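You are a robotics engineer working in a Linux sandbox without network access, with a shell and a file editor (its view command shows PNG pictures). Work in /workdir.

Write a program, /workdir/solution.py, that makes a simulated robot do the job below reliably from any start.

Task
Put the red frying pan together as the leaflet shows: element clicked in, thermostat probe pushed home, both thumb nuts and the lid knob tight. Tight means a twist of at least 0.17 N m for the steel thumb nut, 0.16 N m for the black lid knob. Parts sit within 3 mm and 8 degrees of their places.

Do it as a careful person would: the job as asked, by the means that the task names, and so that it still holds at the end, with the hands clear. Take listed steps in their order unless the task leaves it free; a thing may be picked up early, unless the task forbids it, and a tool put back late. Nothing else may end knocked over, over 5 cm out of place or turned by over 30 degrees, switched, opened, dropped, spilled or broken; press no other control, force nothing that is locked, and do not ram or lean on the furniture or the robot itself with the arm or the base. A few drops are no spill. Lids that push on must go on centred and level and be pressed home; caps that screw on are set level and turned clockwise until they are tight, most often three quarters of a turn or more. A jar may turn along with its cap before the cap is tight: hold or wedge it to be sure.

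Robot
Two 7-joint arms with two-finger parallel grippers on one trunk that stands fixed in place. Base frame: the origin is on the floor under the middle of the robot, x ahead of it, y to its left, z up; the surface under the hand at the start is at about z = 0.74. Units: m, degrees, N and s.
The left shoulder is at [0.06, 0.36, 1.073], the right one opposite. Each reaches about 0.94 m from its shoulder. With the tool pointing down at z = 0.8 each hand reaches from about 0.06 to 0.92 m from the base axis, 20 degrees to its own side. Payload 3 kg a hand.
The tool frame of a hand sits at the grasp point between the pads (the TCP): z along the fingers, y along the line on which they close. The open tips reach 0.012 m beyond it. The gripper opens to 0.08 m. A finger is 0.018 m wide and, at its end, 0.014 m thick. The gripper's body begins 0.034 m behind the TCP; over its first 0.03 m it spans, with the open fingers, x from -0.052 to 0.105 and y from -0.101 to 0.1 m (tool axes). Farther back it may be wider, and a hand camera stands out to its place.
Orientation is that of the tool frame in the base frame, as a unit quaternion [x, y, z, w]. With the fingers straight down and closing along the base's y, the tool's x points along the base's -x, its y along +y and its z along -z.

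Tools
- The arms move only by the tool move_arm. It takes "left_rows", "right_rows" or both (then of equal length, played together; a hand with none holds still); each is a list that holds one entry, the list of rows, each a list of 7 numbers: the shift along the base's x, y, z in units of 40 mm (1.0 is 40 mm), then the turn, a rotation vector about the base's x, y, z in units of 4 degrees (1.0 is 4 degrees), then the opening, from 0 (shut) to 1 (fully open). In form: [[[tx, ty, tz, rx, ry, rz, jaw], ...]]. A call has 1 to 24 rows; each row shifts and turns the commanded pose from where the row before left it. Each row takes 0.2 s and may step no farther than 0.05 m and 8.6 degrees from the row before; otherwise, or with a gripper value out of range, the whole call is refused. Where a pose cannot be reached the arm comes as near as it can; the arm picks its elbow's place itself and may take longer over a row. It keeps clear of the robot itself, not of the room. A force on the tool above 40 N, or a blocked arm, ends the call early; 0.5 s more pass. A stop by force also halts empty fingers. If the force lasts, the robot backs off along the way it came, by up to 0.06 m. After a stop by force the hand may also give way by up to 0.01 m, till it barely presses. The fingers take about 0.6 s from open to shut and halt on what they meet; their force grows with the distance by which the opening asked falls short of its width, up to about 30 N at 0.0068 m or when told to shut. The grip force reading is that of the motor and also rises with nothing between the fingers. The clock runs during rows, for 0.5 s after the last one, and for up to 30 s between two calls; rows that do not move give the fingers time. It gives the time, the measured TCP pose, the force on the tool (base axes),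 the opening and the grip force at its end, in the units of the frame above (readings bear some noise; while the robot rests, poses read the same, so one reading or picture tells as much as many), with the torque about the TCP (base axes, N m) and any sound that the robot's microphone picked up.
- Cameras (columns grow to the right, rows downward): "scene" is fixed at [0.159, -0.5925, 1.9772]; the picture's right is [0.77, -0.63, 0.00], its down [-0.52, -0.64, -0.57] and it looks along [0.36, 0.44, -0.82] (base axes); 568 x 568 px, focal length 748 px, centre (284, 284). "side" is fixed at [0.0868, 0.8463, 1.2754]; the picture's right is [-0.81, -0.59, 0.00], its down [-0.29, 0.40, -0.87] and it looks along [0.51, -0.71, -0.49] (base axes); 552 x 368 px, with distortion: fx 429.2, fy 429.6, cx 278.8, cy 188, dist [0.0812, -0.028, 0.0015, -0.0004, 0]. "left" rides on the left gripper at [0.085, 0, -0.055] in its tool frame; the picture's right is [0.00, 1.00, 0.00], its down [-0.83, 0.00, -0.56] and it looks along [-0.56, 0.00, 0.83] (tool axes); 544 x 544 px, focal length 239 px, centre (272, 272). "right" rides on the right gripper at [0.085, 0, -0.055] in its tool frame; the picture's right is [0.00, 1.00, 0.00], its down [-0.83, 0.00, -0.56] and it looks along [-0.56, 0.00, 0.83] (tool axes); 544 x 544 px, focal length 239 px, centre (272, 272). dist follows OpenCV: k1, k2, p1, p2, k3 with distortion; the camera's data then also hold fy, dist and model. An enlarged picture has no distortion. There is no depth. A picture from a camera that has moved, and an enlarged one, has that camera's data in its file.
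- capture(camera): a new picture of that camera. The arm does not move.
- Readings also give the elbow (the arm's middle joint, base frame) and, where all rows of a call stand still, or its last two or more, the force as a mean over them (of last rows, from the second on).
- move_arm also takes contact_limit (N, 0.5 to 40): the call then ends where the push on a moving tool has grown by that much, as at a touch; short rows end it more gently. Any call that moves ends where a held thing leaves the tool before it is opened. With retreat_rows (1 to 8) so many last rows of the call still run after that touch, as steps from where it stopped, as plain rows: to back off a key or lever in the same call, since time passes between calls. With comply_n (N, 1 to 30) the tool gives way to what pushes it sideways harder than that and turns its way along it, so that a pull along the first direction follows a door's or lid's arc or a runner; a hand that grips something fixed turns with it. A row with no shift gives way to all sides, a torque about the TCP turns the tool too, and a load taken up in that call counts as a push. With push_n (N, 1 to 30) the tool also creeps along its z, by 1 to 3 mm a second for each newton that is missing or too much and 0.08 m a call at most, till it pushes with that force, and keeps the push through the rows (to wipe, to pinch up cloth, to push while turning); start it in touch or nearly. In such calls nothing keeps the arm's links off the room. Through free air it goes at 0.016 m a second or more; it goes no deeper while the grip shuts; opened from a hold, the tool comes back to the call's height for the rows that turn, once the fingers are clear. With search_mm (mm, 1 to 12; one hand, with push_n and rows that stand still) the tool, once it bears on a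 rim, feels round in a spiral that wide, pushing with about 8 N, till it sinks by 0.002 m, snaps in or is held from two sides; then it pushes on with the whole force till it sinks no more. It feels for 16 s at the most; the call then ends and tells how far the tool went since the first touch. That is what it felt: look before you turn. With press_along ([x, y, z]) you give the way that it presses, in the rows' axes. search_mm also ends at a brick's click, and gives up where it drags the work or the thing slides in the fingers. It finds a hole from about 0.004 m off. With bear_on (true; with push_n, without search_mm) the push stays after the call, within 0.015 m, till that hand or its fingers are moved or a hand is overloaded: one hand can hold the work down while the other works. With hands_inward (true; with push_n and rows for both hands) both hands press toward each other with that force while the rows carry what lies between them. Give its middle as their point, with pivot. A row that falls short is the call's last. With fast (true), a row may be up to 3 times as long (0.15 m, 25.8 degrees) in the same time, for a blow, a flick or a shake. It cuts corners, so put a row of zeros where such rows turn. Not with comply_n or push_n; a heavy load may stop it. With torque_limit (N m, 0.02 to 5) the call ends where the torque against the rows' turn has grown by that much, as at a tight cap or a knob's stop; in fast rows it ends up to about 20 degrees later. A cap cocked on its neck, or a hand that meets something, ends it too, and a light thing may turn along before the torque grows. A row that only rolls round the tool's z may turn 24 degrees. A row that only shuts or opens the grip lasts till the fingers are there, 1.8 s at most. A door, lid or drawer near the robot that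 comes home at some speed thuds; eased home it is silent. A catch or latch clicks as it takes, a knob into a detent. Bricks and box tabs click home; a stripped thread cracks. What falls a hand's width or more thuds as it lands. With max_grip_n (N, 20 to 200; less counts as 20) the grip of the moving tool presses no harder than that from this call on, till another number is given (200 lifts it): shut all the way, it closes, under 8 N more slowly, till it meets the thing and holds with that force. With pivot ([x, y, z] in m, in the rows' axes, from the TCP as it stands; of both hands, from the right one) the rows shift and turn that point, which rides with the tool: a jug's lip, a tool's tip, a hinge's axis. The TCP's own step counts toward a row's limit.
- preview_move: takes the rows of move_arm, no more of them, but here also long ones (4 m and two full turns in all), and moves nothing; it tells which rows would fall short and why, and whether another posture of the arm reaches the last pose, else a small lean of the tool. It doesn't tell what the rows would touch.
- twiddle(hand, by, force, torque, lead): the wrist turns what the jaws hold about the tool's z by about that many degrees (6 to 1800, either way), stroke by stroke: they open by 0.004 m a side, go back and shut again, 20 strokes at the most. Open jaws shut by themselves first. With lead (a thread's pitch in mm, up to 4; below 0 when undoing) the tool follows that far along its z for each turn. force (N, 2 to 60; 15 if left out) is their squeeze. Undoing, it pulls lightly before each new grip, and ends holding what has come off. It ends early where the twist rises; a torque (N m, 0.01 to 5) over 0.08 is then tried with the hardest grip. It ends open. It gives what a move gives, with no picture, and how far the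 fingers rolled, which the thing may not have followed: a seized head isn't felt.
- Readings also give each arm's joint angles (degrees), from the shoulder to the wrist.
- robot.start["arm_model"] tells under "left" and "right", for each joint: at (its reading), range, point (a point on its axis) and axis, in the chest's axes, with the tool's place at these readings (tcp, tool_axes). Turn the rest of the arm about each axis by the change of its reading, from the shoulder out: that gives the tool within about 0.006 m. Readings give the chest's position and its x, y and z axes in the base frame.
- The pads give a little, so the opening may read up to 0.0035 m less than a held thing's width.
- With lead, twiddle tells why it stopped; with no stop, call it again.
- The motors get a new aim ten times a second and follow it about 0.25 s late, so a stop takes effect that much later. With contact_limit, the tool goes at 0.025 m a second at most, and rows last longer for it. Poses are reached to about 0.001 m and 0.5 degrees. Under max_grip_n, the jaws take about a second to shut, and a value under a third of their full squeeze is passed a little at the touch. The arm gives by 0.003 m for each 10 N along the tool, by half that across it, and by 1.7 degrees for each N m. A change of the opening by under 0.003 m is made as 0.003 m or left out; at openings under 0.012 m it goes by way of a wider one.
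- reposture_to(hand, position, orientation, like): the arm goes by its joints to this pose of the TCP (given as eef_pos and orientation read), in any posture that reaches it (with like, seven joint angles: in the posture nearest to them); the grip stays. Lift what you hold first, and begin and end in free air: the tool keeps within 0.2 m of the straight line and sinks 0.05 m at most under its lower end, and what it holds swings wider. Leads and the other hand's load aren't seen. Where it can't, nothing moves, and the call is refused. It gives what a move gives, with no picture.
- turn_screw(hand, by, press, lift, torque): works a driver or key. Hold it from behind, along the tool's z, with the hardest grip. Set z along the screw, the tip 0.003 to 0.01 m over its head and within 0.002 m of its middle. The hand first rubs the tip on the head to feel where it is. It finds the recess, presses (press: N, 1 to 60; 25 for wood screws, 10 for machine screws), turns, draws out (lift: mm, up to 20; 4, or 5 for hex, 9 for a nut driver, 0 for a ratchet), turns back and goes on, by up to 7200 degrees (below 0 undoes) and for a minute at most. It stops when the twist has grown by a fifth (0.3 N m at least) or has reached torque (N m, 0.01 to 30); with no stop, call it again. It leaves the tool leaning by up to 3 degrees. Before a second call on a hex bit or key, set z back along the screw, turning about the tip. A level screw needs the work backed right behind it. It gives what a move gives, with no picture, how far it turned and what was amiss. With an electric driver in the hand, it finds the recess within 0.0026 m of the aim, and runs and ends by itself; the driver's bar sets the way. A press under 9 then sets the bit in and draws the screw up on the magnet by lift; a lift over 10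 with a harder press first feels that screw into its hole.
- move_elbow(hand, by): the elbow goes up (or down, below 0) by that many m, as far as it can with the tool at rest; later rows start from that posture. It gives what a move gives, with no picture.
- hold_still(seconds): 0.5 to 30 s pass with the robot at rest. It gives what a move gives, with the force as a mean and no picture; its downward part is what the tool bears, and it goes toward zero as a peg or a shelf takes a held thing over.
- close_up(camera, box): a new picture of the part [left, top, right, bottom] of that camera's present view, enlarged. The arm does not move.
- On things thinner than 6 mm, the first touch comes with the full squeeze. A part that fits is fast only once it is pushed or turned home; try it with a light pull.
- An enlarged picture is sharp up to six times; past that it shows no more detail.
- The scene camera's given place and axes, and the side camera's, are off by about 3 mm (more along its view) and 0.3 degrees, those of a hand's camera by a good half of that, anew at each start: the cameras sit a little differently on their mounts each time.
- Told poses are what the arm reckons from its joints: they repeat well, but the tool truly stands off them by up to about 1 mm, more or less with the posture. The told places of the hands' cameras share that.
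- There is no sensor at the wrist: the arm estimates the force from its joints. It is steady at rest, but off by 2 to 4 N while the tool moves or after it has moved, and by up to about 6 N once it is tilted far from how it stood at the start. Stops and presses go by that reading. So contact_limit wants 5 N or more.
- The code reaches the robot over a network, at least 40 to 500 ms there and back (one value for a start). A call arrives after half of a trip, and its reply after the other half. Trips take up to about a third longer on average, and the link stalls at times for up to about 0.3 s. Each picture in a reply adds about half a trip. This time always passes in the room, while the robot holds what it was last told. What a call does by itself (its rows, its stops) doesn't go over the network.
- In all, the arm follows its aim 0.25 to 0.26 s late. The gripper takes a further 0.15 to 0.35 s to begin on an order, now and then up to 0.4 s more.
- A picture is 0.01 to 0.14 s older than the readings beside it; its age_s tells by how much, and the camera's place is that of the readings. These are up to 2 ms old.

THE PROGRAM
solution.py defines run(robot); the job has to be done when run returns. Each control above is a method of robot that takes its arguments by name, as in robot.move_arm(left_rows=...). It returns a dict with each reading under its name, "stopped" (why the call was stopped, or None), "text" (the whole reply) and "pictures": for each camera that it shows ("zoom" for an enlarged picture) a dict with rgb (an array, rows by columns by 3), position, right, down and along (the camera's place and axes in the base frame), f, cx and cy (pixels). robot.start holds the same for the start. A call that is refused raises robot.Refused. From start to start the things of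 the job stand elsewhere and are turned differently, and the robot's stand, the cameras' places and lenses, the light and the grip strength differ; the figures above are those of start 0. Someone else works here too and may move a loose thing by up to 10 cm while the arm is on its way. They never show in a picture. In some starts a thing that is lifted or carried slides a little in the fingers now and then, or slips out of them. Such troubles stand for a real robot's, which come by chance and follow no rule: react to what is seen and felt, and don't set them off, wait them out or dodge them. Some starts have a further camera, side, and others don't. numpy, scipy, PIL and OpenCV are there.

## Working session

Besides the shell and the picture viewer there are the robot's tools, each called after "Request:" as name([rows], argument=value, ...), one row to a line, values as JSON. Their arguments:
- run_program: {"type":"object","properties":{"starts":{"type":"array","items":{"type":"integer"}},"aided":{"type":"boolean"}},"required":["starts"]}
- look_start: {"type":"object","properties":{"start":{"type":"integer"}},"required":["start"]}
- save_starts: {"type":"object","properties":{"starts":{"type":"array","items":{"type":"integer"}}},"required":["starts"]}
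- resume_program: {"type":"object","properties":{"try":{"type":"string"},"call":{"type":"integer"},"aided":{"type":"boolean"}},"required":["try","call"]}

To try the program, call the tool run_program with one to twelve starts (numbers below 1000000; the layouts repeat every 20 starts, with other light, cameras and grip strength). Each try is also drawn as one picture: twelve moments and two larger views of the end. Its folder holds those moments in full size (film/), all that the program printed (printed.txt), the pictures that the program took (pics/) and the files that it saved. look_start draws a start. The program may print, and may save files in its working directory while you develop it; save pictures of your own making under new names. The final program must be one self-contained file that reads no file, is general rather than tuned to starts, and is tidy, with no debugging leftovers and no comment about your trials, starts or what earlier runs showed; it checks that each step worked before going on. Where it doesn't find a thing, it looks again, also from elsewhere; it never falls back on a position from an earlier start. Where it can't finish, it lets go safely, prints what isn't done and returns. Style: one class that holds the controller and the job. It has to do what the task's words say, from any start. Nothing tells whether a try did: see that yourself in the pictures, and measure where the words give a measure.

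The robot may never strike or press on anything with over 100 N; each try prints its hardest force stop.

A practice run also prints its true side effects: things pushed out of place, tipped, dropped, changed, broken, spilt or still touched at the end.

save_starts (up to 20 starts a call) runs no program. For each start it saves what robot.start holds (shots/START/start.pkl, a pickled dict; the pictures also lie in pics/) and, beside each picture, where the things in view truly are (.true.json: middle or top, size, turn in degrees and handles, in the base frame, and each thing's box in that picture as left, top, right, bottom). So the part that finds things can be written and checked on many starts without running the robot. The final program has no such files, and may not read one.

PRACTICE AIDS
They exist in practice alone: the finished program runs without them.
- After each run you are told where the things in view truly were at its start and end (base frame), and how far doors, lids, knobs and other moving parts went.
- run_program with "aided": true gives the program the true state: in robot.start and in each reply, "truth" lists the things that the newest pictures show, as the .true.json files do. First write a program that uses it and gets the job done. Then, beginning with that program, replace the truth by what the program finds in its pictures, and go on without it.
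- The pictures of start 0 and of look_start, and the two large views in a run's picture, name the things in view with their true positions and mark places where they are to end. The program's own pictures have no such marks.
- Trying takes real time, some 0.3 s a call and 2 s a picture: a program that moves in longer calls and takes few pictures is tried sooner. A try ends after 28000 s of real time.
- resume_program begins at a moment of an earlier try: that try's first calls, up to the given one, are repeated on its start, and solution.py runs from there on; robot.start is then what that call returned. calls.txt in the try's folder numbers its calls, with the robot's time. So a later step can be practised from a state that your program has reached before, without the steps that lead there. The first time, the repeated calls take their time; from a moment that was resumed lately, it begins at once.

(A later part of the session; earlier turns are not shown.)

```bash
cd /workdir; cat src/c_vision.py
```

```text
    # ------------------------------------------------------------ pictures

    def make_view(self, hand, picture):
        """A picture with its camera's calibrated pose and the pose of the tool that took it."""
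        told = np.eye(4)
        axes = np.array([picture["right"], picture["down"], picture["along"]], float).T
        told[:3, :3] = Rotation.from_matrix(axes).as_matrix()
        told[:3, 3] = 1000.0 * np.asarray(picture["position"])
        tool = told @ inverse(CAMERA_MOUNT)
        rgb = np.asarray(picture["rgb"], np.float32)
        blur = 0.6 if picture["f"] < 1.5 * CAMERA_F else 1.0
        return SimpleNamespace(hand=hand, rgb=rgb, tone=cv2.GaussianBlur(np.sqrt(rgb + 4.0), (0, 0), blur),
                               tool=tool, camera=tool @ self.mount[hand], opening=self.opening(hand), screens=[],
                               f=picture["f"], centre=np.array([picture["cx"], picture["cy"]]) - 0.5, size=len(rgb))

    def capture(self, hand):
        return self.make_view(hand, self.robot.capture(camera=hand)["pictures"][hand])

    def close_up(self, hand, point, radius):
        """A picture of a ball around the point, enlarged if that gains anything."""
        local = apply(inverse(self.tool(hand) @ self.mount[hand]), point)
        local[2] = max(local[2], 20.0)
        middle = CAMERA_SIZE / 2 + CAMERA_F * local[:2] / local[2]
        size = int(np.clip(2.1 * radius * CAMERA_F * norm(local) / local[2] ** 2, 92, CAMERA_SIZE))
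        if size > 0.85 * CAMERA_SIZE:
            return self.capture(hand)
        left, top = (int(np.clip(value - size / 2, 0, CAMERA_SIZE - size)) for value in middle)
        reply = self.robot.close_up(camera=hand, box=[left, top, left + size, top + size])
        return self.make_view(hand, reply["pictures"]["zoom"])

    @staticmethod
    def project(view, points):
        local = apply(inverse(view.camera), points)
        return view.centre + view.f * local[..., :2] / np.maximum(local[..., 2:], 1.0)

    def visible(self, view, points):
        """Which points lie in the picture and are not behind the hand itself or one of the view's screens."""
        pixels = self.project(view, points)
        seen = ((pixels > 3) & (pixels < view.size - 4)).all(axis=-1)
        eye = self.mount[view.hand][:3, 3]
        rays = apply(inverse(view.tool), points) - eye
        seen &= rays[..., 2] > -0.29 * rays[..., 0]
        for x in (10.0, 0.0, -10.0):
            share = (x - eye[0]) / np.minimum(rays[..., 0], -1e-6)
            across = np.abs(eye[1] + share * rays[..., 1]) - view.opening / 2
            depth = eye[2] + share * rays[..., 2]
            seen &= ~((share < 1.0) & (depth < 10.5) & (across > -2.0) & (across < 15.0 + np.maximum(0.0, -0.6 * depth)))
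        for thing in view.screens:
            seen &= ~hides(thing, view.camera[:3, 3], points)
        return seen

    @staticmethod
    def sample(image, pixels):
        pixels = pixels.astype(np.float32)
        return cv2.remap(image, pixels[..., 0], pixels[..., 1], cv2.INTER_LINEAR, borderMode=cv2.BORDER_REPLICATE)

    # ------------------------------------------------------------ fitting a shape to a picture

    def edges_in_view(self, view, form, pose):
        """The shape's edges and silhouettes in the base frame as far as the view shows them, and how many it could."""
        groups, outlines = [form.edges], []
        for corners in form.solids:
            hull = ConvexHull(self.project(view, apply(pose, corners)))
            loop = corners[np.r_[hull.vertices[::-1], hull.vertices[-1]]]
            run = np.r_[0.0, np.cumsum(np.linalg.norm(np.diff(loop, axis=0), axis=1))]
            stops = np.arange(0.5, run[-1], max(1.5, run[-1] / 120))
            places = np.stack([np.interp(stops, run, loop[:, axis]) for axis in range(3)], axis=1)
            directions = unit(np.diff(loop, axis=0))[np.searchsorted(run, stops) - 1]
            groups.append(np.c_[places, directions, np.tile([*form.outline, 0.0], (len(stops), 1))])
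            outlines.append(hull.equations)
        for index, sides in enumerate(outlines, 1):
            for other in set(range(1, len(groups))) - {index}:
                pixels = self.project(view, apply(pose, groups[other][:, :3]))
                groups[other] = groups[other][(pixels @ sides[:, :2].T + sides[:, 2]).max(axis=1) > 2.0]
        edges, eye = np.vstack(groups), (inverse(pose) @ view.camera)[:3, 3]
        edges[:, :3] += edges[:, 9:] * unit(np.cross(edges[:, 3:6], eye - edges[:, :3]))
        for faces in form.faces:
            outside = faces[:, :3] @ eye + faces[:, 3] + 0.7
            closing = (eye - edges[:, :3]) @ faces[:, :3].T
            shares = outside / np.where(np.abs(closing) < 1e-9, 1e-9, closing)
            enters = np.where(closing > -1e-9, shares, -np.inf).max(axis=1)
            leaves = np.where(closing > -1e-9, np.inf, shares).min(axis=1)
            edges = edges[enters > np.minimum(leaves, 1.0)]
        if form.well:
            floor, radius, brim = form.well
            at_brim = floor[:, :2] + (eye - floor[:, :3])[:, :2] * (brim - floor[:, 2:3]) / (eye[2] - floor[:, 2:3])
            edges = np.vstack([edges, floor[np.hypot(*at_brim.T) < radius - 1.0]])
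        edges = moved(edges, pose)
        return edges[self.visible(view, edges[:, :3])], len(edges)

    def match_edges(self, view, edges, reach):
        """Searches across each edge. Gives its normal, the way to the step found, its strength and the pixel size."""
        rays = view.camera[:3, 3] - edges[:, :3]
        normals = unit(np.cross(edges[:, 3:6], rays))
        pixel = float(np.median(np.linalg.norm(rays, axis=1))) / view.f
        reach = max(reach, 1.5 * pixel)
        half = int(reach / (0.5 * pixel)) + 3
        offsets = 0.5 * pixel * np.arange(-half, half + 1)
        across = edges[:, None, :3] + offsets[:, None] * normals[:, None]
        profile = sum(self.sample(view.tone, self.project(view, across + slide * pixel * edges[:, None, 3:6]))
                      for slide in (-1.5, 0.0, 1.5)) / 3
        steps = profile[:, 4:] - profile[:, :-4]
        offsets = offsets[2:-2]
        strength = np.where(edges[:, 6:9].any(axis=1)[:, None], np.einsum("ijk,ik->ij", steps, edges[:, 6:9]),
                            np.linalg.norm(steps, axis=2))
        before, at, after = strength[:, :-2], strength[:, 1:-1], strength[:, 2:]
        peaks = np.where((at >= before) & (at > after), np.maximum(at, 0.0), 0.0)
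        best = (peaks * np.exp(-0.7 * (offsets[1:-1] / reach) ** 2)).argmax(axis=1)
        pick = np.arange(len(edges)), best
        bend = np.minimum(before[pick] - 2 * at[pick] + after[pick], -1e-6)
        ways = offsets[best + 1] + 0.5 * pixel * np.clip(0.5 * (before[pick] - after[pick]) / bend, -0.5, 0.5)
        return normals, ways, peaks[pick], pixel

    def fit(self, views, form, expected, reach, spread, anchor=None, start=None):
        """Moves the shape, from start or else from where it is expected, until its edges lie on those of the pictures.

        spread says how far it may be off along and about the axes of anchor, a level frame at its middle
        if none is given. Of several views each may see it a little nearer or farther and, as the arm isn't
        exact, each but the last a little to the side.
        Gives the pose and the share of the edges that the least favourable picture bears out.
        """
        pose, middle = expected if start is None else start, apply(expected, form.middle)
        anchor = frame(*middle) if anchor is None else anchor
        axes = anchor[:3, :3].T
        doubt = np.block([[axes, np.cross(anchor[:3, 3] - middle, axes)], [np.zeros((3, 3)), axes]])
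        doubt = np.vstack([doubt / np.r_[spread[:3], np.radians(spread[3:])][:, None],
                           np.r_[0.0, 0.0, 0.0, expected[:3, 2]] * (0.0 if form.period else 1000.0)])
        slips, blocks = np.zeros((len(views), 3)), [doubt.T @ doubt]
        for view in views:
            ray = (view.camera[:3, 3] - middle) * 0.3 / form.radius * (len(views) > 1)
            blocks.append(inverse(np.outer(ray, ray) + np.eye(3) * (0.01 if view is views[-1] else ARM_ERROR) ** 2))
        prior = block_diag(*blocks)
        support = 0.0
        for window in (reach, *np.geomspace(reach, 0.5, 2 + int(2.0 * np.log(2.0 * reach)))):
            pivot, tables, due = apply(pose, form.middle), [], []
            for view, slip, own in zip(views, slips, np.eye(len(views))):
                edges, total = self.edges_in_view(view, form, shifted(pose, slip))
                if len(edges) > 0.2 * total:
                    normals, ways, strength, pixel = self.match_edges(view, edges, window)
                    tables.append(np.c_[normals, np.cross(edges[:, :3] - pivot, normals), np.kron(own, normals), ways,
                                        strength, np.full(len(edges), pixel), np.full(len(edges), len(due))])
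                    due.append(max(len(edges), 0.35 * total))
            if not tables:
                return expected, 0.0
            table = np.vstack(tables)
            rows, (ways, strength, pixel, source) = table[:, :-4], table[:, -4:].T
            trust = np.clip(strength / 1.2, 0.0, 1.0) * 40.0 / len(rows) / np.maximum(0.5 * pixel, 0.15 * window) ** 2
            drift = np.r_[pivot - middle, np.radians(rotation_between(expected, pose)), slips.ravel()]
            change = np.zeros(len(drift))
            for width in (0.8, 0.5, 0.3, 0.3):
                weights = trust / (1.0 + ((ways - rows @ change) / np.maximum(width * window, 0.6 * pixel)) ** 2) ** 2
                change = np.linalg.solve(rows.T @ (weights[:, None] * rows) + prior,
                                         rows.T @ (weights * ways) - prior @ drift)
            pose = frame(*(pivot + change[:3])) @ turned(np.degrees(change[3:6])) @ frame(*-pivot) @ pose
            slips += change[6:].reshape(-1, 3)
            agree = (np.abs(ways - rows @ change) < np.maximum(0.8 * pixel, 0.4)) & (strength > 0.45)
            support = (np.bincount(source.astype(int), agree) / due).min()
        return pose, support

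    def best_fit(self, views, name, expected, spread, anchor=None, trials=20):
        """The best of several fits that start at poses about the expected one, and its support."""
        form, best, most = SHAPES[name], expected, 0.0
        anchor = frame(*apply(expected, form.middle)) if anchor is None else anchor
        for trial in range(trials):
            draw = self.chance.normal(0.0, np.minimum(spread, (3.5, 3.5, 6.0, 10.0, 10.0, 2.0))) * (trial > 0)
            start = anchor @ frame(*draw[:3]) @ turned(draw[3:]) @ inverse(anchor) @ expected
            for reach in (5.0, 2.0):
                start, support = self.fit(views, form, expected, reach, spread, anchor, start)
            if support > most:
                best, most = start, support
            if most > max(0.88 - 0.02 * trial, form.least + 0.1):
                break
        return best, most

    def calibrate(self, hand):
        """Finds where the camera really sits on its mount from the seams of the open finger pads."""
        pads = [PAD_EDGES * [1, -1, 1, -1, 1, -1, 1, 1, 1, 1], PAD_EDGES]
        self.mount[hand] = CAMERA_MOUNT
        views = [self.close_up(hand, apply(self.tool(hand), pad[:, :3].mean(axis=0)), 17.0) for pad in pads]
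        found = []
        for view, pad in zip(views, pads):
            view.camera = CAMERA_MOUNT
            pixels = self.project(view, pad[:, :3])
            normals = unit(np.cross(pad[:, 3:6], CAMERA_MOUNT[:3, 3] - pad[:, :3]))
            across = 2.0 * unit(self.project(view, pad[:, :3] + 0.1 * normals) - pixels)
            slides = np.mgrid[-90:91:2, -90:91:2].reshape(2, -1).T
            grey, places = view.tone.mean(axis=2), pixels + slides[:, None]
            steps = self.sample(grey, places + across) - self.sample(grey, places - across)
            slide = slides[np.clip(steps, -1.0, 1.0).sum(axis=1).argmax()]
            depth = apply(inverse(CAMERA_MOUNT), pad[:, :3])[:, 2:]
            rough = pad.copy()
            rough[:, :3] += (slide * depth / view.f) @ CAMERA_MOUNT[:3, :2].T
            normals, ways, strength, _ = self.match_edges(view, rough, 0.5)
            seen = rough[:, :3] + ways[:, None] * normals
            normals = unit(np.cross(pad[:, 3:6], CAMERA_MOUNT[:3, 3] - seen))
            found.append(np.c_[normals, np.cross(pad[:, :3], normals), ((seen - pad[:, :3]) * normals).sum(axis=1),
                               np.clip(strength, 0.0, 1.0)])
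        found = np.vstack(found)
        rows, ways, trust = found[:, :6], found[:, 6], found[:, 7] * 20.0 / len(found) / 0.08 ** 2
        prior = np.diag(np.r_[3.0, 3.0, 3.0, np.radians([0.12, 0.12, 0.12])] ** -2.0)
        change = np.zeros(6)
        for width in (20.0, 1.0, 0.3, 0.15, 0.1):
            weights = trust / (1.0 + ((ways - rows @ change) / width) ** 2)
            change = np.linalg.solve(rows.T @ (weights[:, None] * rows) + prior, rows.T @ (weights * ways))
        if np.median(np.abs(ways - rows @ change)) > 0.15:
            return False
        self.mount[hand] = inverse(frame(*change[:3]) @ turned(np.degrees(change[3:]))) @ CAMERA_MOUNT
        return True

    # ------------------------------------------------------------ searching a picture

    @staticmethod
    def channels(view):
        """Pictures of how dark, red, pale, warm, cold and light each pixel is, against the view's usual light."""
        rgb = cv2.GaussianBlur(view.rgb, (0, 0), 0.6) + 8.0
        red, green, blue = np.moveaxis(rgb, 2, 0)
        usual = np.percentile(red[:int(0.6 * len(red))], 60)
        warmth = np.log(red / blue)
        wood = np.percentile(warmth[:int(0.6 * len(red))], 85)
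        dark = np.clip((0.68 - red / usual) / 0.12, -1.0, 1.0)
        return {"dark": dark,
                "red": np.clip((red - 2 * green + blue) / (red + green + blue) / 0.1 - 1.0, -1.0, 1.0),
                "pale": np.clip((0.62 * wood - warmth) / 0.12, -1.0, 1.0) * (red > 0.6 * usual),
                "warm": np.clip(warmth / 0.25, -1.0, 3.0),
                "cold": np.maximum(dark, np.clip((0.15 * wood - warmth) / 0.12, -1.0, 1.0)),
                "light": np.log(green / usual) / 0.4,
                "edge": view.tone}

    def plan_view(self, view, image, channel, xs, ys, z):
        """The channel as it lies on a level plane; edges come as the cosine and sine of twice their direction."""
        points = np.stack([*np.meshgrid(xs, ys), np.full((len(ys), len(xs)), z)], axis=-1)
        seen = self.visible(view, points)
        flat = self.sample(image, self.project(view, points))
        if channel != "edge":
            return [(flat * seen).astype(np.float32)]
        scale = 0.25 * 2.0 / (xs[1] - xs[0])
        along_x, along_y = (cv2.Sobel(flat, -1, dx, 1 - dx, scale=scale) for dx in (1, 0))
        xx, yy, xy = ((a * b).sum(axis=2) for a, b in ((along_x, along_x), (along_y, along_y), (along_x, along_y)))
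        size = (xx + yy + 0.6) / np.maximum(seen, 1e-6)
        return [cv2.GaussianBlur((part / size).astype(np.float32), (0, 0), 0.6) for part in (yy - xx, -2 * xy)]

    @staticmethod
    def correlate(maps, samples, grid, half):
        """The mean of a plan view under the samples for every shift of them; for edges, how well they line up."""
        cells = np.clip(np.round(samples[:, :2] / grid).astype(int) + half, 0, 2 * half)
        factors, score = [1.0], 0.0
        if len(maps) == 2:
            doubled = 2 * np.arctan2(samples[:, 4], samples[:, 3])
            factors = [np.cos(doubled), np.sin(doubled)]
        for flat, factor in zip(maps, factors):
            kernel = np.zeros((2 * half + 1, 2 * half + 1), np.float32)
            np.add.at(kernel, (cells[:, 1], cells[:, 0]), factor / len(samples))
            score = score + cv2.filter2D(flat, -1, kernel, borderType=cv2.BORDER_CONSTANT)
        return score[half:-half, half:-half]

    def candidates(self, view, form, floor, area, count):
        """The best places for the shape within area = (x0, x1, y0, y1), standing at the height floor."""
        grid = form.grid
        half = int((form.radius + norm(form.middle[:2]) + 10.0) / grid) + 1
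        xs, ys = (np.arange(low - half * grid, high + half * grid, grid) for low, high in (area[:2], area[2:]))
        channels = self.channels(view)
        layers = [(self.plan_view(view, channels[channel], channel, xs, ys, floor + samples[0, 2]), weight, samples)
                  for channel, weight, samples in form.sketch]
        best, best_yaw, found = -9.0, 0.0, []
        for yaw in form.yaws:
            turn = frame(yaw=yaw)
            score = sum(weight * self.correlate(maps, moved(samples, turn) if len(maps) == 2 else apply(turn, samples[:, :3]),
                                                grid, half) for maps, weight, samples in layers)
            best_yaw, best = np.where(score > best, yaw, best_yaw), np.maximum(best, score)
        for _ in range(count):
            row, column = np.unravel_index(best.argmax(), best.shape)
            found.append((float(best[row, column]), frame(xs[column + half], ys[row + half], floor, best_yaw[row, column])))
            cv2.circle(best, (int(column), int(row)), int(0.9 * form.radius / grid), -9.0, -1)
        return found

    def strays(self, view, radius, floor, around, known):
        """Places near around at which edges of all directions meet that none of the known things accounts for."""
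        xs, ys = (middle + np.arange(-170.0, 171.0, 2.0) for middle in around[:2])
        points = np.stack([*np.meshgrid(xs, ys), np.full((len(ys), len(xs)), floor + 8.0)], axis=-1)
        taken = np.zeros(points.shape[:2], np.uint8)
        for thing in known:
            taken |= hides(thing, view.camera[:3, 3], points) | (distance(thing.kind, apply(inverse(thing.pose), points)) < 0)
        free = 1 - cv2.dilate(taken, np.ones((5, 5), np.uint8))
        cosine, sine = (part * free for part in self.plan_view(view, view.tone, "edge", xs, ys, floor + 8.0))
        cosine, sine, amount = (cv2.GaussianBlur(part, (0, 0), 0.3 * radius)
                                for part in (cosine, sine, np.hypot(cosine, sine)))
        score = amount - np.hypot(cosine, sine)
        while score.max() > 0.02:
            row, column = np.unravel_index(score.argmax(), score.shape)
            yield points[row, column]
            cv2.circle(score, (int(column), int(row)), int(0.6 * radius + 4.0), 0.0, -1)

    def tumbled_candidates(self, view, form, place, floor):
        """For each attitude, the best pose of the shape on that floor with its middle near the place."""
        grid, eye, centre = form.grid, view.camera[:3, 3], np.r_[place[:2], floor + 12.0]
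        half, reach = int((1.2 * form.radius + 10.0) / grid), int((0.5 * form.radius + 10.0) / grid)
        offsets = grid * np.arange(-half - reach, half + reach + 1)
        maps = self.plan_view(view, view.tone, "edge", centre[0] + offsets, centre[1] + offsets, centre[2])
        for attitude in attitudes(form):
            pose = frame(*place[:2], floor) @ resting(form, attitude)
            edges, total = self.edges_in_view(view, form, pose)
            if len(edges) > 0.4 * total:
                tails, heads = (eye + (points - eye) * (centre[2] - eye[2]) / (points[:, 2:] - eye[2])
                                for points in (edges[:, :3], edges[:, :3] + edges[:, 3:6]))
                score = self.correlate(maps, np.c_[tails - centre, heads - tails], grid, half)
                row, column = np.unravel_index(score.argmax(), score.shape)
                yield float(score[row, column]), shifted(pose, (offsets[column + half], offsets[row + half], 0.0))
```

```bash
cd /workdir; cat src/d_plan.py
```

```text
    # ------------------------------------------------------------ finding things

    def all_of(self, kind):
        return [thing for thing in self.things if thing.kind == kind]

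    def others(self, *left_out):
        return [thing for thing in self.things if not any(thing is other for other in (self.load, *left_out))]

    def floor_at(self, place):
        """The height on which a loose thing lies there: a tray's floor or the table."""
        on_tray = any((np.abs(apply(inverse(tray.pose), place)[:2]) < (135.0, 175.0)).all()
                      for tray in self.all_of("tray"))
        return TABLE + TRAY_FLOOR * on_tray

    def guesses(self, view, kind, count, known, floor, around):
        """Poses at which the view seems to show a thing of this kind; near the place around, if that is given."""
        form, eye = SHAPES[kind], view.camera[:3, 3]
        area = (eye[0] - 150.0, eye[0] + 220.0 + form.radius, eye[1] - 270.0, eye[1] + 270.0)
        if around is not None:
            area = (around[0] - 140.0, around[0] + 140.0, around[1] - 140.0, around[1] + 140.0)
        for score, pose in self.candidates(view, form, floor or TABLE + 2.0, area, count + 4):
            middle = apply(pose, form.middle)
            if score > 0.2 and not any(covers(thing, eye, middle) for thing in known):
                pose[2, 3] = floor or self.floor_at(middle)
                for yaw in range(0, 360 if form.period == 360.0 and kind in PARTS else 1, 90):
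                    guess, support = self.fit([view], form, pose @ frame(yaw=yaw), 8.0, LEVEL)
                    if support > form.least - 0.12:
                        yield guess

    def find(self, views, kind, count, known, floor=None, around=None):
        """Up to count poses of things of this kind, other than the known things, that the views agree on."""
        form, sightings, poses = SHAPES[kind], [], []
        for guess in (pose for view in views for pose in self.guesses(view, kind, count, known, floor, around)):
            middle = apply(guess, form.middle)
            clear = [view for view in views if self.visible(view, middle)
                     and not any(covers(thing, view.camera[:3, 3], middle) for thing in known)]
            supports = np.array([self.fit([view], form, guess, 4.0, LEVEL)[1] for view in clear])
            if supports.any() and np.percentile(supports, 70) > form.least:
                witnesses = [view for view, support in zip(clear, supports) if support > form.least]
                sightings.append(((supports - form.least + 0.2).clip(-0.1).sum(), guess, witnesses))
        for _, guess, witnesses in sorted(sightings, key=lambda sighting: -sighting[0]):
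            if len(poses) < count and all(norm((guess - pose)[:2, 3]) > form.radius for pose in poses):
                for reach in (6.0, 3.0):
                    guess, _ = self.fit(witnesses, form, guess, reach, LEVEL)
                poses.append(frame(*guess[:2, 3], floor or self.floor_at(apply(guess, form.middle)), yaw_of(guess)))
        return poses

    def survey(self, shift):
        """Pictures of the whole work place from high up."""
        views = []
        for hand in sorted(HANDS, key=lambda hand: hand != self.hand):
            self.use(hand)
            self.jaw[hand] = FULL_OPENING
            for x, y in SURVEY_PLACES[hand]:
                self.travel(hand, frame(x + shift[0], y + shift[1], 1085.0) @ DOWN)
                views.append(self.capture(hand))
        return views

    def take_stock(self):
        wanted = {"tray": 2, "stand": 1, "leaflet": 1, **{kind: part.count for kind, part in PARTS.items()}}
        for shift in SURVEY_SHIFTS:
            views = self.survey(shift)
            for kind, count in wanted.items():
                count -= len(self.all_of(kind))
                if count:
                    self.things += [new_thing(kind, pose) for pose in self.find(views, kind, count, self.things)]
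            missing = [kind for kind, count in wanted.items() if len(self.all_of(kind)) < count]
            if not missing:
                break
        if set(missing) - {"tray", "leaflet"}:
            raise Setback(f"not found: {', '.join(missing)}")
        self.fitted["stand"] = self.all_of("stand")[0]
        for thing in self.things:
            if thing.kind not in PARTS:
                thing.pose[2, 3] = TABLE

    def on_stand(self, place):
        return norm((place - self.fitted["stand"].pose[:3, 3])[:2]) < 165.0

    def floors_at(self, place):
        """The heights on which a part that fell at this place may lie."""
        if norm((place - self.fitted["stand"].pose[:3, 3])[:2]) > 85.0:
            return [self.floor_at(place)]
        if "lid" in self.fitted or "pan" in self.fitted:
            return [self.fitted["lid"].pose[2, 3] + 18.0 if "lid" in self.fitted else self.fitted["pan"].pose[2, 3] + 4.0]
        return [TABLE + 32.0, TABLE + 50.0]

    def find_attitude(self, views, kind, place):
        """The pose, in any attitude, at which the views best show a part near the place, and its support."""
        name = ALL_ROUND[kind]
        found = [entry for floor in self.floors_at(place)
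                 for entry in self.tumbled_candidates(views[0], SHAPES[name], place, floor)]
        fits = [self.fit(views, SHAPES[name], pose, 6.0, TILTED)
                for _, pose in sorted(found, key=lambda entry: -entry[0])[:80]]
        fits = [self.best_fit(views, name, pose, TILTED, trials=4)
                for pose, _ in sorted(fits, key=lambda entry: -entry[1])[:10]]
        return max(fits, key=lambda entry: entry[1], default=(None, 0.0))

    def sightings(self, thing):
        """Poses at which a thing that isn't where it was may be, from a look close by and then everywhere."""
        kind, form = thing.kind, SHAPES[thing.kind]
        place, known = apply(thing.pose, form.middle), self.others(thing)
        is_fitted = any(thing is other for other in self.fitted.values())
        apart = self.others(thing, *(other for other in self.fitted.values() if other.kind != kind))
        searches = [(thing.pose[2, 3], apart)] if is_fitted else [(None, known)]
        if not is_fitted and self.on_stand(place):
            floors = {*self.floors_at(self.fitted["stand"].pose[:3, 3]), thing.pose[2, 3]}
            searches += [(floor, apart) for floor in sorted(floors) if floor > TABLE + 10.0]
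        hand = self.nearest_hand(place)
        self.jaw[hand] = FULL_OPENING
        first = self.look_at(hand, place, 150.0, 0.0, thing)
        for shift in (None, *SURVEY_SHIFTS[:2]):
            views = self.survey(shift) if shift else [first]
            first.screens = []
            for floor, others in searches:
                yield from self.find(views, kind, 1, others, floor, None if shift else place)
            if not is_fitted:
                view = min(views, key=lambda view: norm((view.camera[:3, 3] - place)[:2]))
                for floor, others in searches[:2]:
                    for spot in islice(self.strays(view, form.radius, floor or TABLE, place, others), 2):
                        yield frame(*spot[:2], self.floors_at(spot)[0]) @ frame(*-form.middle[:2])

    def locate(self, thing):
        """The pose of a thing that isn't where it was; that of a loose part is borne out by a close look."""
        kind, form = thing.kind, SHAPES[thing.kind]
        twins = [apply(other.pose, form.middle) for other in self.others(thing) if other.kind == kind]
        for guess in self.sightings(thing):
            if any(thing is other for other in self.fitted.values()):
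                return guess
            with suppress(Setback):
                place = apply(guess, form.middle)
                views = self.look_twice(self.nearest_hand(place), kind, guess, 0.0, thing, 15.0)
                pose, support = self.best_fit(views, kind, guess, SETTLING)
                if support < 0.8:
                    other, more = self.find_attitude(views, kind, place)
                    if more > support + 0.05:
                        pose, support = other, more
                if support > form.least and all(norm(apply(pose, form.middle) - twin) > 12.0 for twin in twins):
                    return pose
        raise Setback(f"the {kind} is nowhere to be seen")

    def find_again(self):
        """Brings the things that were missed up to date. The parts on the stand move with it."""
        if any(thing.missed for thing in self.fitted.values()):
            guide = self.fitted.get("lid") or self.fitted.get("pan") or self.fitted["stand"]
            self.realign(SHAPES[guide.kind], guide.pose, self.locate(guide), play=1.2 if guide.kind == "stand" else 180.0)
            for thing in self.fitted.values():
                thing.missed = False
        for thing in self.things:
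            if thing.missed:
                thing.pose, thing.missed = self.locate(thing), False

    def nearest_hand(self, place):
        """Takes up the work with the hand that has the place in easy reach."""
        self.use(min(HANDS, key=lambda hand: norm((place - SHOULDER[hand])[:2]) - 120.0 * (hand == self.hand)))
        return self.hand

    def realign(self, form, expected, found, play=1.2):
        """Moves the stand and all on it as a mark on them was found to have moved; a turn within play doesn't count."""
        turn = wrap(yaw_of(found) - yaw_of(expected))
        before, after = (apply(pose, form.middle)[:2] for pose in (expected, found))
        change = frame(*after, yaw=turn * (abs(turn) > play)) @ frame(*-before)
        for thing in self.fitted.values():
            thing.pose = change @ thing.pose

    def screens(self, tool, subject, middle, radius):
        """The things that may stand between the tool's camera and a ball on the subject. Glass hides nothing."""
        near = [new_thing(thing.kind, thing.pose) for thing in self.others(subject)
                if norm(thing.pose[:2, 3] - middle[:2]) < SPAN[thing.kind] + radius + 100.0
                and thing.pose[2, 3] + HEIGHT[thing.kind] > subject.pose[2, 3] + 12.0]
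        held = [new_thing(self.load.kind, tool @ self.held)] if self.load else []
        return [thing for thing in near + held if thing.kind != "lid"]

    def look(self, hand, middle, radius, subject):
        view = self.close_up(hand, middle, radius + 8.0)
        view.screens = self.screens(view.tool, subject, middle, radius)
        return view

    def look_at(self, hand, middle, radius, yaw, subject, eyes=()):
        """Takes a picture of a ball on the subject from a free place in reach, on another side than the given eyes."""
        points = middle + ring(0.6 * radius, 0.0)[:, :3]

        def blindness(tool):
            if self.headroom(hand, tool) < 15.0:
                return np.inf
            view = SimpleNamespace(hand=hand, tool=tool, camera=tool @ self.mount[hand], opening=self.jaw[hand],
                                   screens=self.screens(tool, subject, middle, radius), f=CAMERA_F, size=CAMERA_SIZE,
                                   centre=np.full(2, CAMERA_SIZE / 2))
            return 4.0 * (1.0 - self.visible(view, points).mean())

        options = []
        for turn, ahead, aside, rise in product((0, -40, 40, -90, 90, 180), (10, 55, 100), (0, -70, 70), (0, 50)):
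            height = max(150.0, 1.4 * radius + 60.0) + rise
            tool = frame(*middle, yaw + turn) @ frame(85.0 - ahead, aside, height - 55.0) @ DOWN
            ray = unit((tool @ CAMERA_MOUNT)[:3, 3] - middle)
            likeness = sum(max(0.0, 1.0 - norm(ray - unit(eye - middle)) / 0.5) for eye in eyes)
            cost = 2.0 * likeness + 2.0 * (1.0 - ray[2]) + abs(turn) / 100.0 + rise / 150.0
            options.append((cost + 0.3 * (self.strain(hand, tool) + self.balks(hand, tool)), tool))
        _, tool = cheapest(options, blindness)
        if tool is None:
            raise Setback(f"the {hand} hand has no view of the {subject.kind}")
        self.travel(hand, tool)
        return self.look(hand, middle, radius, subject)

    def look_twice(self, hand, name, pose, yaw, subject, margin=0.0):
        """Two pictures of a shape from different sides."""
        middle, radius = apply(pose, SHAPES[name].middle), SHAPES[name].radius + margin
        first = self.look_at(hand, middle, radius, yaw, subject)
        return [first, self.look_at(hand, middle, radius, yaw, subject, [first.camera[:3, 3]])]

    def confirm(self, thing, views, name, expected, spread=LEVEL):
        """Measures a shape on the thing, which counts as missed if that fails. A whole part may turn out to be tilted."""
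        pose, support = self.best_fit(views, name, levelled(expected) if spread is LEVEL else expected, spread)
        if name == thing.kind and name in PARTS and (support < 0.8 or tumbled(expected)):
            tilted, more = self.best_fit(views, ALL_ROUND[name] if tumbled(expected) else name, expected, TILTED)
            if more > support + 0.1 * (not tumbled(expected)):
                pose, support = tilted, more
        thing.missed = support < SHAPES[name].least
        if thing.missed:
            raise Setback(f"the pictures don't show the {name} where it was expected")
        return pose

    # ------------------------------------------------------------ planning

    @staticmethod
    def crowding(tool, opening, things):
        """Grows as the hand comes near the things; infinite where it would surely run into one."""
        def gap(slack):
            points, allowance = hand_points(opening - 2.0 * slack)
            points = apply(tool @ frame(z=-slack), points)
            return min(clearance(points, things, allowance), (points[:, 2] - allowance).min() - TABLE + 1.5)

        room = gap(0.0)
        if room < -3.0 or room < 0.0 and gap(2.5) < 0.0:
            return np.inf
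        return 2.0 * max(0.0, 1.0 - room / 10.0) + 3.0 * max(0.0, -room)

    def best_turn(self, hand, kind, pose, grip, things, stations=(np.eye(4),)):
        """Of the turns that leave a part looking the same, the cost of the best to hold it at, and that turn."""
        def tools(turn):
            return [pose @ turn @ station @ grip.pose for station in stations]

        def hindrance(turn):
            return self.balks(hand, tools(turn)[0]) + max(self.crowding(tool, grip.opening, things) for tool in tools(turn))

        turns = [frame(yaw=yaw) for yaw in np.arange(0.0, 360.0, SHAPES[kind].period or 15.0)]
        return cheapest([(max(self.strain(hand, tool) for tool in tools(turn)), turn) for turn in turns], hindrance)

    def route(self, kind, start, goal, things, stations=(np.eye(4),)):
        """The cost and choice of hand and grip to take a part from start and hold it at the stations about goal."""
        def complete(route):
            taking, route.take = self.best_turn(route.hand, kind, start, route.grip, things)
            if route.take is None:
                return np.inf
            putting, route.put = self.best_turn(route.hand, kind, goal, route.grip, things, stations)
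            return taking + putting

        return cheapest([(grip.cost, SimpleNamespace(hand=hand, grip=grip))
                         for hand in HANDS for grip in PARTS[kind].grips], complete)

    def cost_of_taking(self, thing, things):
        return cheapest([(grip.cost, (hand, grip)) for hand in HANDS for grip in PARTS[thing.kind].grips],
                        lambda way: self.best_turn(way[0], thing.kind, thing.pose, way[1], things)[0])[0]

    def turning_hand(self, kind, pose, things):
        """The cost and choice of hand and turn to screw a part down, with room for the wrist's strokes."""
        choices = [(*self.best_turn(hand, kind, pose, PARTS[kind].grips[0], things, SWEEP), hand) for hand in HANDS]
        cost, turn, hand = min(choices, key=lambda choice: choice[0] - 0.5 * (choice[2] == self.hand))
        return cost, None if turn is None else (hand, turn)

    def open_places(self):
        """Places on and between the trays, and the sides of that area."""
        corners = [apply(other.pose, footprint(other.kind))[:, :2] for other in self.things if other.kind != "leaflet"]
        hull = ConvexHull(np.vstack(corners))
        places = product(*(np.arange(low, high, 22.0) for low, high in zip(hull.min_bound, hull.max_bound)))
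        return [(x, y, self.floor_at((x, y, 0.0))) for x, y in places if (hull.equations @ (x, y, 1.0)).max() < 0.0], hull

    def free_spot(self, thing, things, extra):
        """A free, level place near the thing for which extra(place) is low."""
        places, hull = self.open_places()

        def cost(spot):
            points = apply(spot, footprint(thing.kind, 12.0))
            outside = (points[:, :2] @ hull.equations[:, :2].T + hull.equations[:, 2]).max()
            return np.inf if outside > 0.0 or clearance(points, things) < 0.0 else max(0.0, extra(spot) - 3.5)

        yaws = yaw_of(thing.pose) + np.arange(0.0, SHAPES[thing.kind].period or 1.0, 45.0)
        return cheapest([(0.008 * norm(place - thing.pose[:3, 3]), frame(*place, yaw))
                         for place in places for yaw in yaws], cost)[1]

    @staticmethod
    def restings(kind, grip):
        """The poses of the tool, with their costs, in which a part so held is set on z = 0 as upright as can be."""
        points, allowance = hand_points(grip.opening)
        found = []
        for lean, roll in product(range(-90, 40, 10), (0, -14, 14, -27, 27)):
            attitude = turned([roll, 0.0, 0.0]) @ turned([0.0, -lean, 0.0]) @ DOWN @ inverse(grip.pose)
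            tool = resting(SHAPES[ALL_ROUND[kind]], attitude) @ grip.pose
            if (apply(tool, points)[:, 2] - allowance).min() > 0.5:
                found.append((max(tilt_of(attitude), 8.0) / 6.0 + (abs(lean) + abs(roll)) / 40.0, tool))
        return sorted(found, key=lambda entry: entry[0])[:4]

    def righting(self, thing):
        """The hand and grip to take a tumbled part, and the pose of the tool in which it is let go again."""
        kind, things = thing.kind, self.others(thing)

        def complete(route):
            taking, route.take = self.best_turn(route.hand, kind, thing.pose, route.grip, things)
            route.restings = [] if route.take is None else self.restings(kind, route.grip)
            return taking + route.restings[0][0] if route.restings else np.inf

        _, route = cheapest([(grip.cost, SimpleNamespace(hand=hand, grip=grip))
                             for hand in HANDS for grip in side_grips(kind)], complete)
        if route is None:
            return None, None
        room = disc(0.0, SHAPES[kind].radius + 12.0, 0.0)[::7]
        places = [place for place in self.open_places()[0][::2] if clearance(room + place, things) > 0.0]
        tools = [(cost + 0.004 * norm(place - thing.pose[:3, 3]), frame(*place, yaw) @ tool)
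                 for cost, tool in route.restings for place in places for yaw in range(0, 360, 30)]
        return route, cheapest(tools, lambda tool: self.strain(route.hand, tool) + self.balks(route.hand, tool)
                               + self.crowding(tool, route.grip.opening, things))[1]

    def seat_of(self, step):
        return self.fitted[step.base].pose @ step.seat

    def hardship(self, stand_pose):
        """What the hardest step would cost with the stand there, or a little farther out."""
        whole, worst = assembled(shifted(stand_pose, (5.0, 0.0, 0.0))), 0.0
        fixed, built = [*self.all_of("tray"), *self.all_of("leaflet")], [whole["stand"]]
        for step in STEPS:
            part, goal, things = PARTS[step.kind], whole[step.name].pose, fixed + built
            if step.kind in SCREWS:
                cost = self.turning_hand(step.kind, goal, things)[0]
            else:
                cost = cheapest([(grip.cost, (hand, grip)) for hand in HANDS for grip in part.grips],
                                lambda way: self.best_turn(way[0], step.kind, goal, way[1], things, part.stations)[0])[0]
            if step.kind == "lid":
                cost += sum(10.0 for lid in self.all_of("lid") if clearance(apply(lid.pose, footprint("lid")), built) < 3.0)
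            worst = max(worst, cost)
            if worst == np.inf:
                break
            built.append(whole[step.name])
        return worst
```

```bash
cd /workdir; sed -n 1,260p src/e_job.py
```

```text
    # ------------------------------------------------------------ handling things

    def use(self, hand):
        """Makes this the hand at work, with the other one out of its way."""
        if self.hand not in (None, hand):
            self.travel(self.hand, PARKING[self.hand])
        self.hand = hand

    def headroom(self, hand, tool):
        points, allowance = hand_points(round(self.jaw[hand]))
        points = apply(tool, points)
        if self.load:
            points = np.vstack([points, apply(tool @ self.held, envelope(self.load.kind))])
            allowance = np.pad(allowance, (0, len(points) - len(allowance)))
        return min(clearance(points, self.others(), allowance), points[:, 2].min() - TABLE)

    def travel(self, hand, goal, tolerance=3.0):
        """Goes to the goal on the lowest way that keeps clear of all that is known."""
        if self.twisted(hand) and not self.load:
            self.rise(hand, max(0.0, 1040.0 - self.tool(hand)[2, 3]))
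            with suppress(Setback):
                self.untwist(hand)
        start = self.tool(hand)
        for height in min(start[2, 3], goal[2, 3]) + np.arange(0.0, 330.0, 15.0):
            up, over = (raised(pose, max(0.0, height - pose[2, 3])) for pose in (start, goal))
            if all(self.headroom(hand, tool) > 20.0 for tool in (up, *self.between(hand, up, over, 20.0))):
                break
        self.go(hand, up, over, goal, stride=28.0 if self.load else 38.0, tolerance=tolerance)

    def rise(self, hand, height):
        self.go(hand, raised(self.tool(hand), height), stride=12.0)

    def lower(self, hand, tool, above):
        """Brings the empty hand from the pose above down to the pose tool, unless it meets something."""
        self.go(hand, above, tolerance=0.5)
        self.move(hand, tool, stride=5.0, contact_limit=8.0)
        if norm((self.tool(hand) - tool)[:3, 3]) > 2.5:
            self.balked.append((hand, tool))
            raise Setback(f"the {hand} hand met something on its way down")

    def approach(self, hand, thing, grip):
        """Measures the thing from two sides and brings the open fingers around it."""
        kind, form = thing.kind, SHAPES[thing.kind]
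        self.use(hand)
        self.grip, self.jaw[hand] = grip, grip.opening
        above = raised(grip.pose, HEIGHT[kind] - grip.pose[2, 3] + FINGERTIP + 20.0)
        if tilt_of(grip.pose @ DOWN) > 45.0:
            above = grip.pose @ frame(z=-55.0)
        last_eye = (thing.pose @ above @ CAMERA_MOUNT)[:3, 3]
        views = [self.look_at(hand, apply(thing.pose, form.middle), form.radius, yaw_of(thing.pose @ above), thing, [last_eye])]
        first = self.confirm(thing, views, kind, thing.pose)
        flipped, support = self.fit(views, form, first @ frame(yaw=180.0), 1.5, LEVEL)
        if kind == "probe" and not tumbled(first) and support > self.fit(views, form, first, 1.5, LEVEL)[1]:
            thing.pose = flipped
            raise Setback(f"the {kind} lies the other way round")
        self.travel(hand, first @ above)
        views.append(self.look(hand, apply(first, form.middle), form.radius, thing))
        thing.pose = self.confirm(thing, views, kind, first)
        self.lower(hand, thing.pose @ grip.pose, thing.pose @ above)

    def grasp(self, hand, thing, grip):
        self.approach(hand, thing, grip)
        if not self.close_on(hand, grip.width):
            thing.missed = True
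            self.set_jaw(hand, grip.opening)
            raise Setback(f"the fingers missed the {thing.kind}")
        self.load, self.held = thing, inverse(self.tool(hand)) @ thing.pose

    def fetch(self, thing, route):
        thing.pose = thing.pose @ route.take
        self.grasp(route.hand, thing, route.grip)
        if thing.kind == "probe":
            self.draw_out(route.hand)
        self.rise(route.hand, 35.0)
        self.check_load(route.hand)

    def draw_out(self, hand):
        """Draws the held probe back if its pin is in the port."""
        seat = self.seat_of(STEPS[-1])
        x, y, z = apply(inverse(seat), self.load.pose[:3, 3])
        if max(abs(x), abs(z)) < 8.0 and -27.0 < y < 5.0:
            self.move(hand, shifted(self.tool(hand), (-29.0 - y) * seat[:3, 1]), stride=3.0)

    def check_load(self, hand):
        """Measures how the load sits in the fingers, in which it may have slid."""
        kind, form = self.load.kind, SHAPES[self.load.kind]
        if not self.holds(hand, self.grip.width):
            raise Setback(f"the {kind} slipped out of the fingers")
        view = self.close_up(hand, apply(self.tool(hand) @ self.held, form.middle), form.radius + 12.0)
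        spread = PINCHED if self.grip.width < 6.0 else GRIPPED
        pose, support = self.best_fit([view], kind, view.tool @ self.held, spread, view.tool, 50)
        if support > 0.5:
            self.held = inverse(view.tool) @ pose
        if support <= 0.5 or tilt_of(self.grip.pose @ self.held) > 20.0:
            raise Setback(f"the {kind} has shifted in the fingers")

    def carrying(self, pose):
        """The pose of the tool that puts the load at this pose."""
        return pose @ inverse(self.held)

    def load_pose(self):
        return self.tool(self.hand) @ self.held

    def touch_down(self, hand, goal, lead_in):
        """Brings the load over the goal and lowers it until it bears."""
        self.travel(hand, self.carrying(raised(goal, lead_in + 24.0)))
        self.check_load(hand)
        self.go(hand, *(self.carrying(raised(goal, lead_in + height)) for height in (24.0, 6.0)),
                stride=8.0, tolerance=0.45)
        self.move(hand, self.carrying(raised(goal, -4.0)), stride=3.0, contact_limit=6.0)

    def height_over(self, goal):
        return self.load_pose()[2, 3] - goal[2, 3]

    def let_go(self, hand):
        thing, self.load.pose, self.load = self.load, self.load_pose(), None
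        self.set_jaw(hand, self.grip.opening)
        top = apply(thing.pose, envelope(thing.kind))[:, 2].max()
        self.rise(hand, top - self.tool(hand)[2, 3] + FINGERTIP + 12.0)

    def set_aside(self, thing, step, then):
        """Moves a part to a place from where it can be taken to its seat when the things stand as they will then."""
        now, kind, seat = self.others(thing), thing.kind, assembled(self.fitted["stand"].pose)[step.name].pose

        def effort(spot):
            onward = self.route(kind, spot, seat, then, PARTS[kind].stations)[0]
            return np.inf if onward > AWKWARD - 2.0 else onward + self.route(kind, thing.pose, spot, now)[0] - taking

        taking = self.cost_of_taking(thing, now)
        spot = None if taking == np.inf else self.free_spot(thing, now + then, effort)
        if spot is None:
            return False
        _, route = self.route(kind, thing.pose, spot, now)
        self.fetch(thing, route)
        self.touch_down(route.hand, spot @ route.put, 2.0)
        self.let_go(route.hand)
        return True

    def turn_up(self, thing):
        """Sets a tumbled part down again as near to upright as the hand can, and looks how it lies then."""
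        route, tool = self.righting(thing)
        if tool is None:
            return False
        thing.pose = thing.pose @ route.take
        self.grasp(route.hand, thing, route.grip)
        self.rise(route.hand, 45.0)
        self.travel(route.hand, raised(tool, 25.0))
        self.set_down(route.hand)
        self.find_again()
        return True

    def back_off(self):
        """After a setback: lifts the hand and sets down what it holds, or notes that it fell."""
        hand, thing = self.hand, self.load
        self.play(hand, self.still(hand, 5))
        if thing and self.opening(hand) < 0.5 * self.grip.width:
            x, y, _ = self.load_pose()[:3, 3]
            thing.pose = frame(x, y, self.floor_at((x, y, 0.0)), yaw_of(self.load_pose()))
            thing.missed, self.load = True, None
        try:
            self.rise(hand, np.clip(1100.0 - self.tool(hand)[2, 3], 0.0, 40.0))
        except Setback:
            self.untwist(hand)
        if self.load:
            held = new_grip(inverse(self.held), self.grip.width, self.grip.opening)

            def best_turn(spot):
                return self.best_turn(hand, thing.kind, spot, held, self.others())

            spot = self.free_spot(thing, self.others(), lambda spot: best_turn(spot)[0])
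            spot = thing.pose if spot is None else spot @ best_turn(spot)[1]
            self.travel(hand, self.carrying(raised(spot, 40.0)))
            self.set_down(hand)

    def set_down(self, hand):
        """Lowers the load where it is until it bears, and lets it go."""
        self.move(hand, raised(self.tool(hand), TABLE - 8.0 - self.load_pose()[2, 3]), stride=5.0, contact_limit=6.0)
        self.load.missed = True
        self.let_go(hand)

    def persist(self, action, *arguments, tries=8):
        """Runs an action, and after each setback runs it anew."""
        for remaining in reversed(range(tries)):
            try:
                if self.unsettled:
                    self.back_off()
                    self.unsettled = False
                self.find_again()
                return action(*arguments)
            except Setback as setback:
                self.unsettled = True
                if not remaining:
                    raise
                print(f"Trying again: {setback}")

    # ------------------------------------------------------------ getting ready

    def measure_stand(self):
        """Measures the stand as a whole or, once the pan may hide it, by its port."""
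        stand, name = self.fitted["stand"], "port" if "element" in self.fitted else "stand"
        views = self.look_twice(self.nearest_hand(apply(stand.pose, SHAPES[name].middle)), name, stand.pose, 0.0, stand)
        self.realign(SHAPES[name], stand.pose, self.confirm(stand, views, name, stand.pose), play=0.0)

    def place_stand(self):
        """Draws the stand a little way if a step would be out of reach or too near the leaflet."""
        stand = self.fitted["stand"]
        for _ in range(3):
            self.measure_stand()
            if "pan" in self.fitted:
                return
            trays = self.all_of("tray")

            def cost(shift):
                pose = shifted(stand.pose, shift)
                if shift.any() and min(clearance(apply(pose, footprint("stand")), self.others(*self.fitted.values(), *trays)),
                                       clearance(apply(pose, ring(80.0, 0.0)[:, :3]), trays)) < 3.0:
                    return np.inf
                return max(0.0, self.hardship(pose) - 3.0)

            shifts = [np.array([x, y, 0.0]) for x, y in product(np.arange(-42.0, 43.0, 6.0), repeat=2)]
            _, shift = cheapest([(0.02 * norm(shift) + 0.7 * shift.any(), shift) for shift in shifts
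                                 if norm(self.dragged + shift) < LONGEST_DRAG], cost)
            if shift is None or not shift.any():
                return
            self.drag_stand(shift)

    def drag_stand(self, shift):
        """Pinches the stand's wall on the leading side and slides it over the table."""
        stand, options = self.fitted["stand"], []
        for hand, angle, yaw in product(HANDS, (90, 60, 120, 35, 145, -35, -145, -55, -125), (90, -90)):
            tool = stand.pose @ frame(yaw=angle) @ frame(83.0, 0.0, 60.0, yaw) @ DOWN
            lead = unit((tool - stand.pose)[:2, 3]) @ unit(shift[:2])
            options.append((self.strain(hand, tool) + 4.0 * (1.0 - lead), (hand, tool)))
        _, choice = cheapest(options, lambda option: self.crowding(option[1], 34, self.others(stand)))
        if choice is None:
            return
        hand, tool = choice
        self.use(hand)
        self.jaw[hand] = 34.0
        self.travel(hand, raised(tool, 45.0))
        self.lower(hand, tool, raised(tool, 45.0))
        if self.close_on(hand, 18.0):
            self.move(hand, shifted(tool, shift), stride=3.0, rest=3)
            shift = (self.tool(hand) - tool)[:3, 3] * (1.0, 1.0, 0.0)
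            self.dragged += shift
            self.realign(SHAPES["stand"], stand.pose, shifted(stand.pose, shift))
        self.set_jaw(hand, 34.0)
        self.rise(hand, 45.0)

    def loose(self, kind):
        return [thing for thing in self.others(*self.fitted.values()) if thing.kind == kind]

    def clear_the_way(self):
        """Sets aside the small parts that the growing pan would shut in."""
        whole = list(assembled(self.fitted["stand"].pose).values())
        for index, step in reversed(list(enumerate(STEPS))):
            if step.kind in (later.kind for later in STEPS[index + 1:]) or SPAN[step.kind] > 60.0:
                continue
            gone = {earlier.kind for earlier in STEPS[:index]} - {step.kind}
            for thing in self.loose(step.kind):
```

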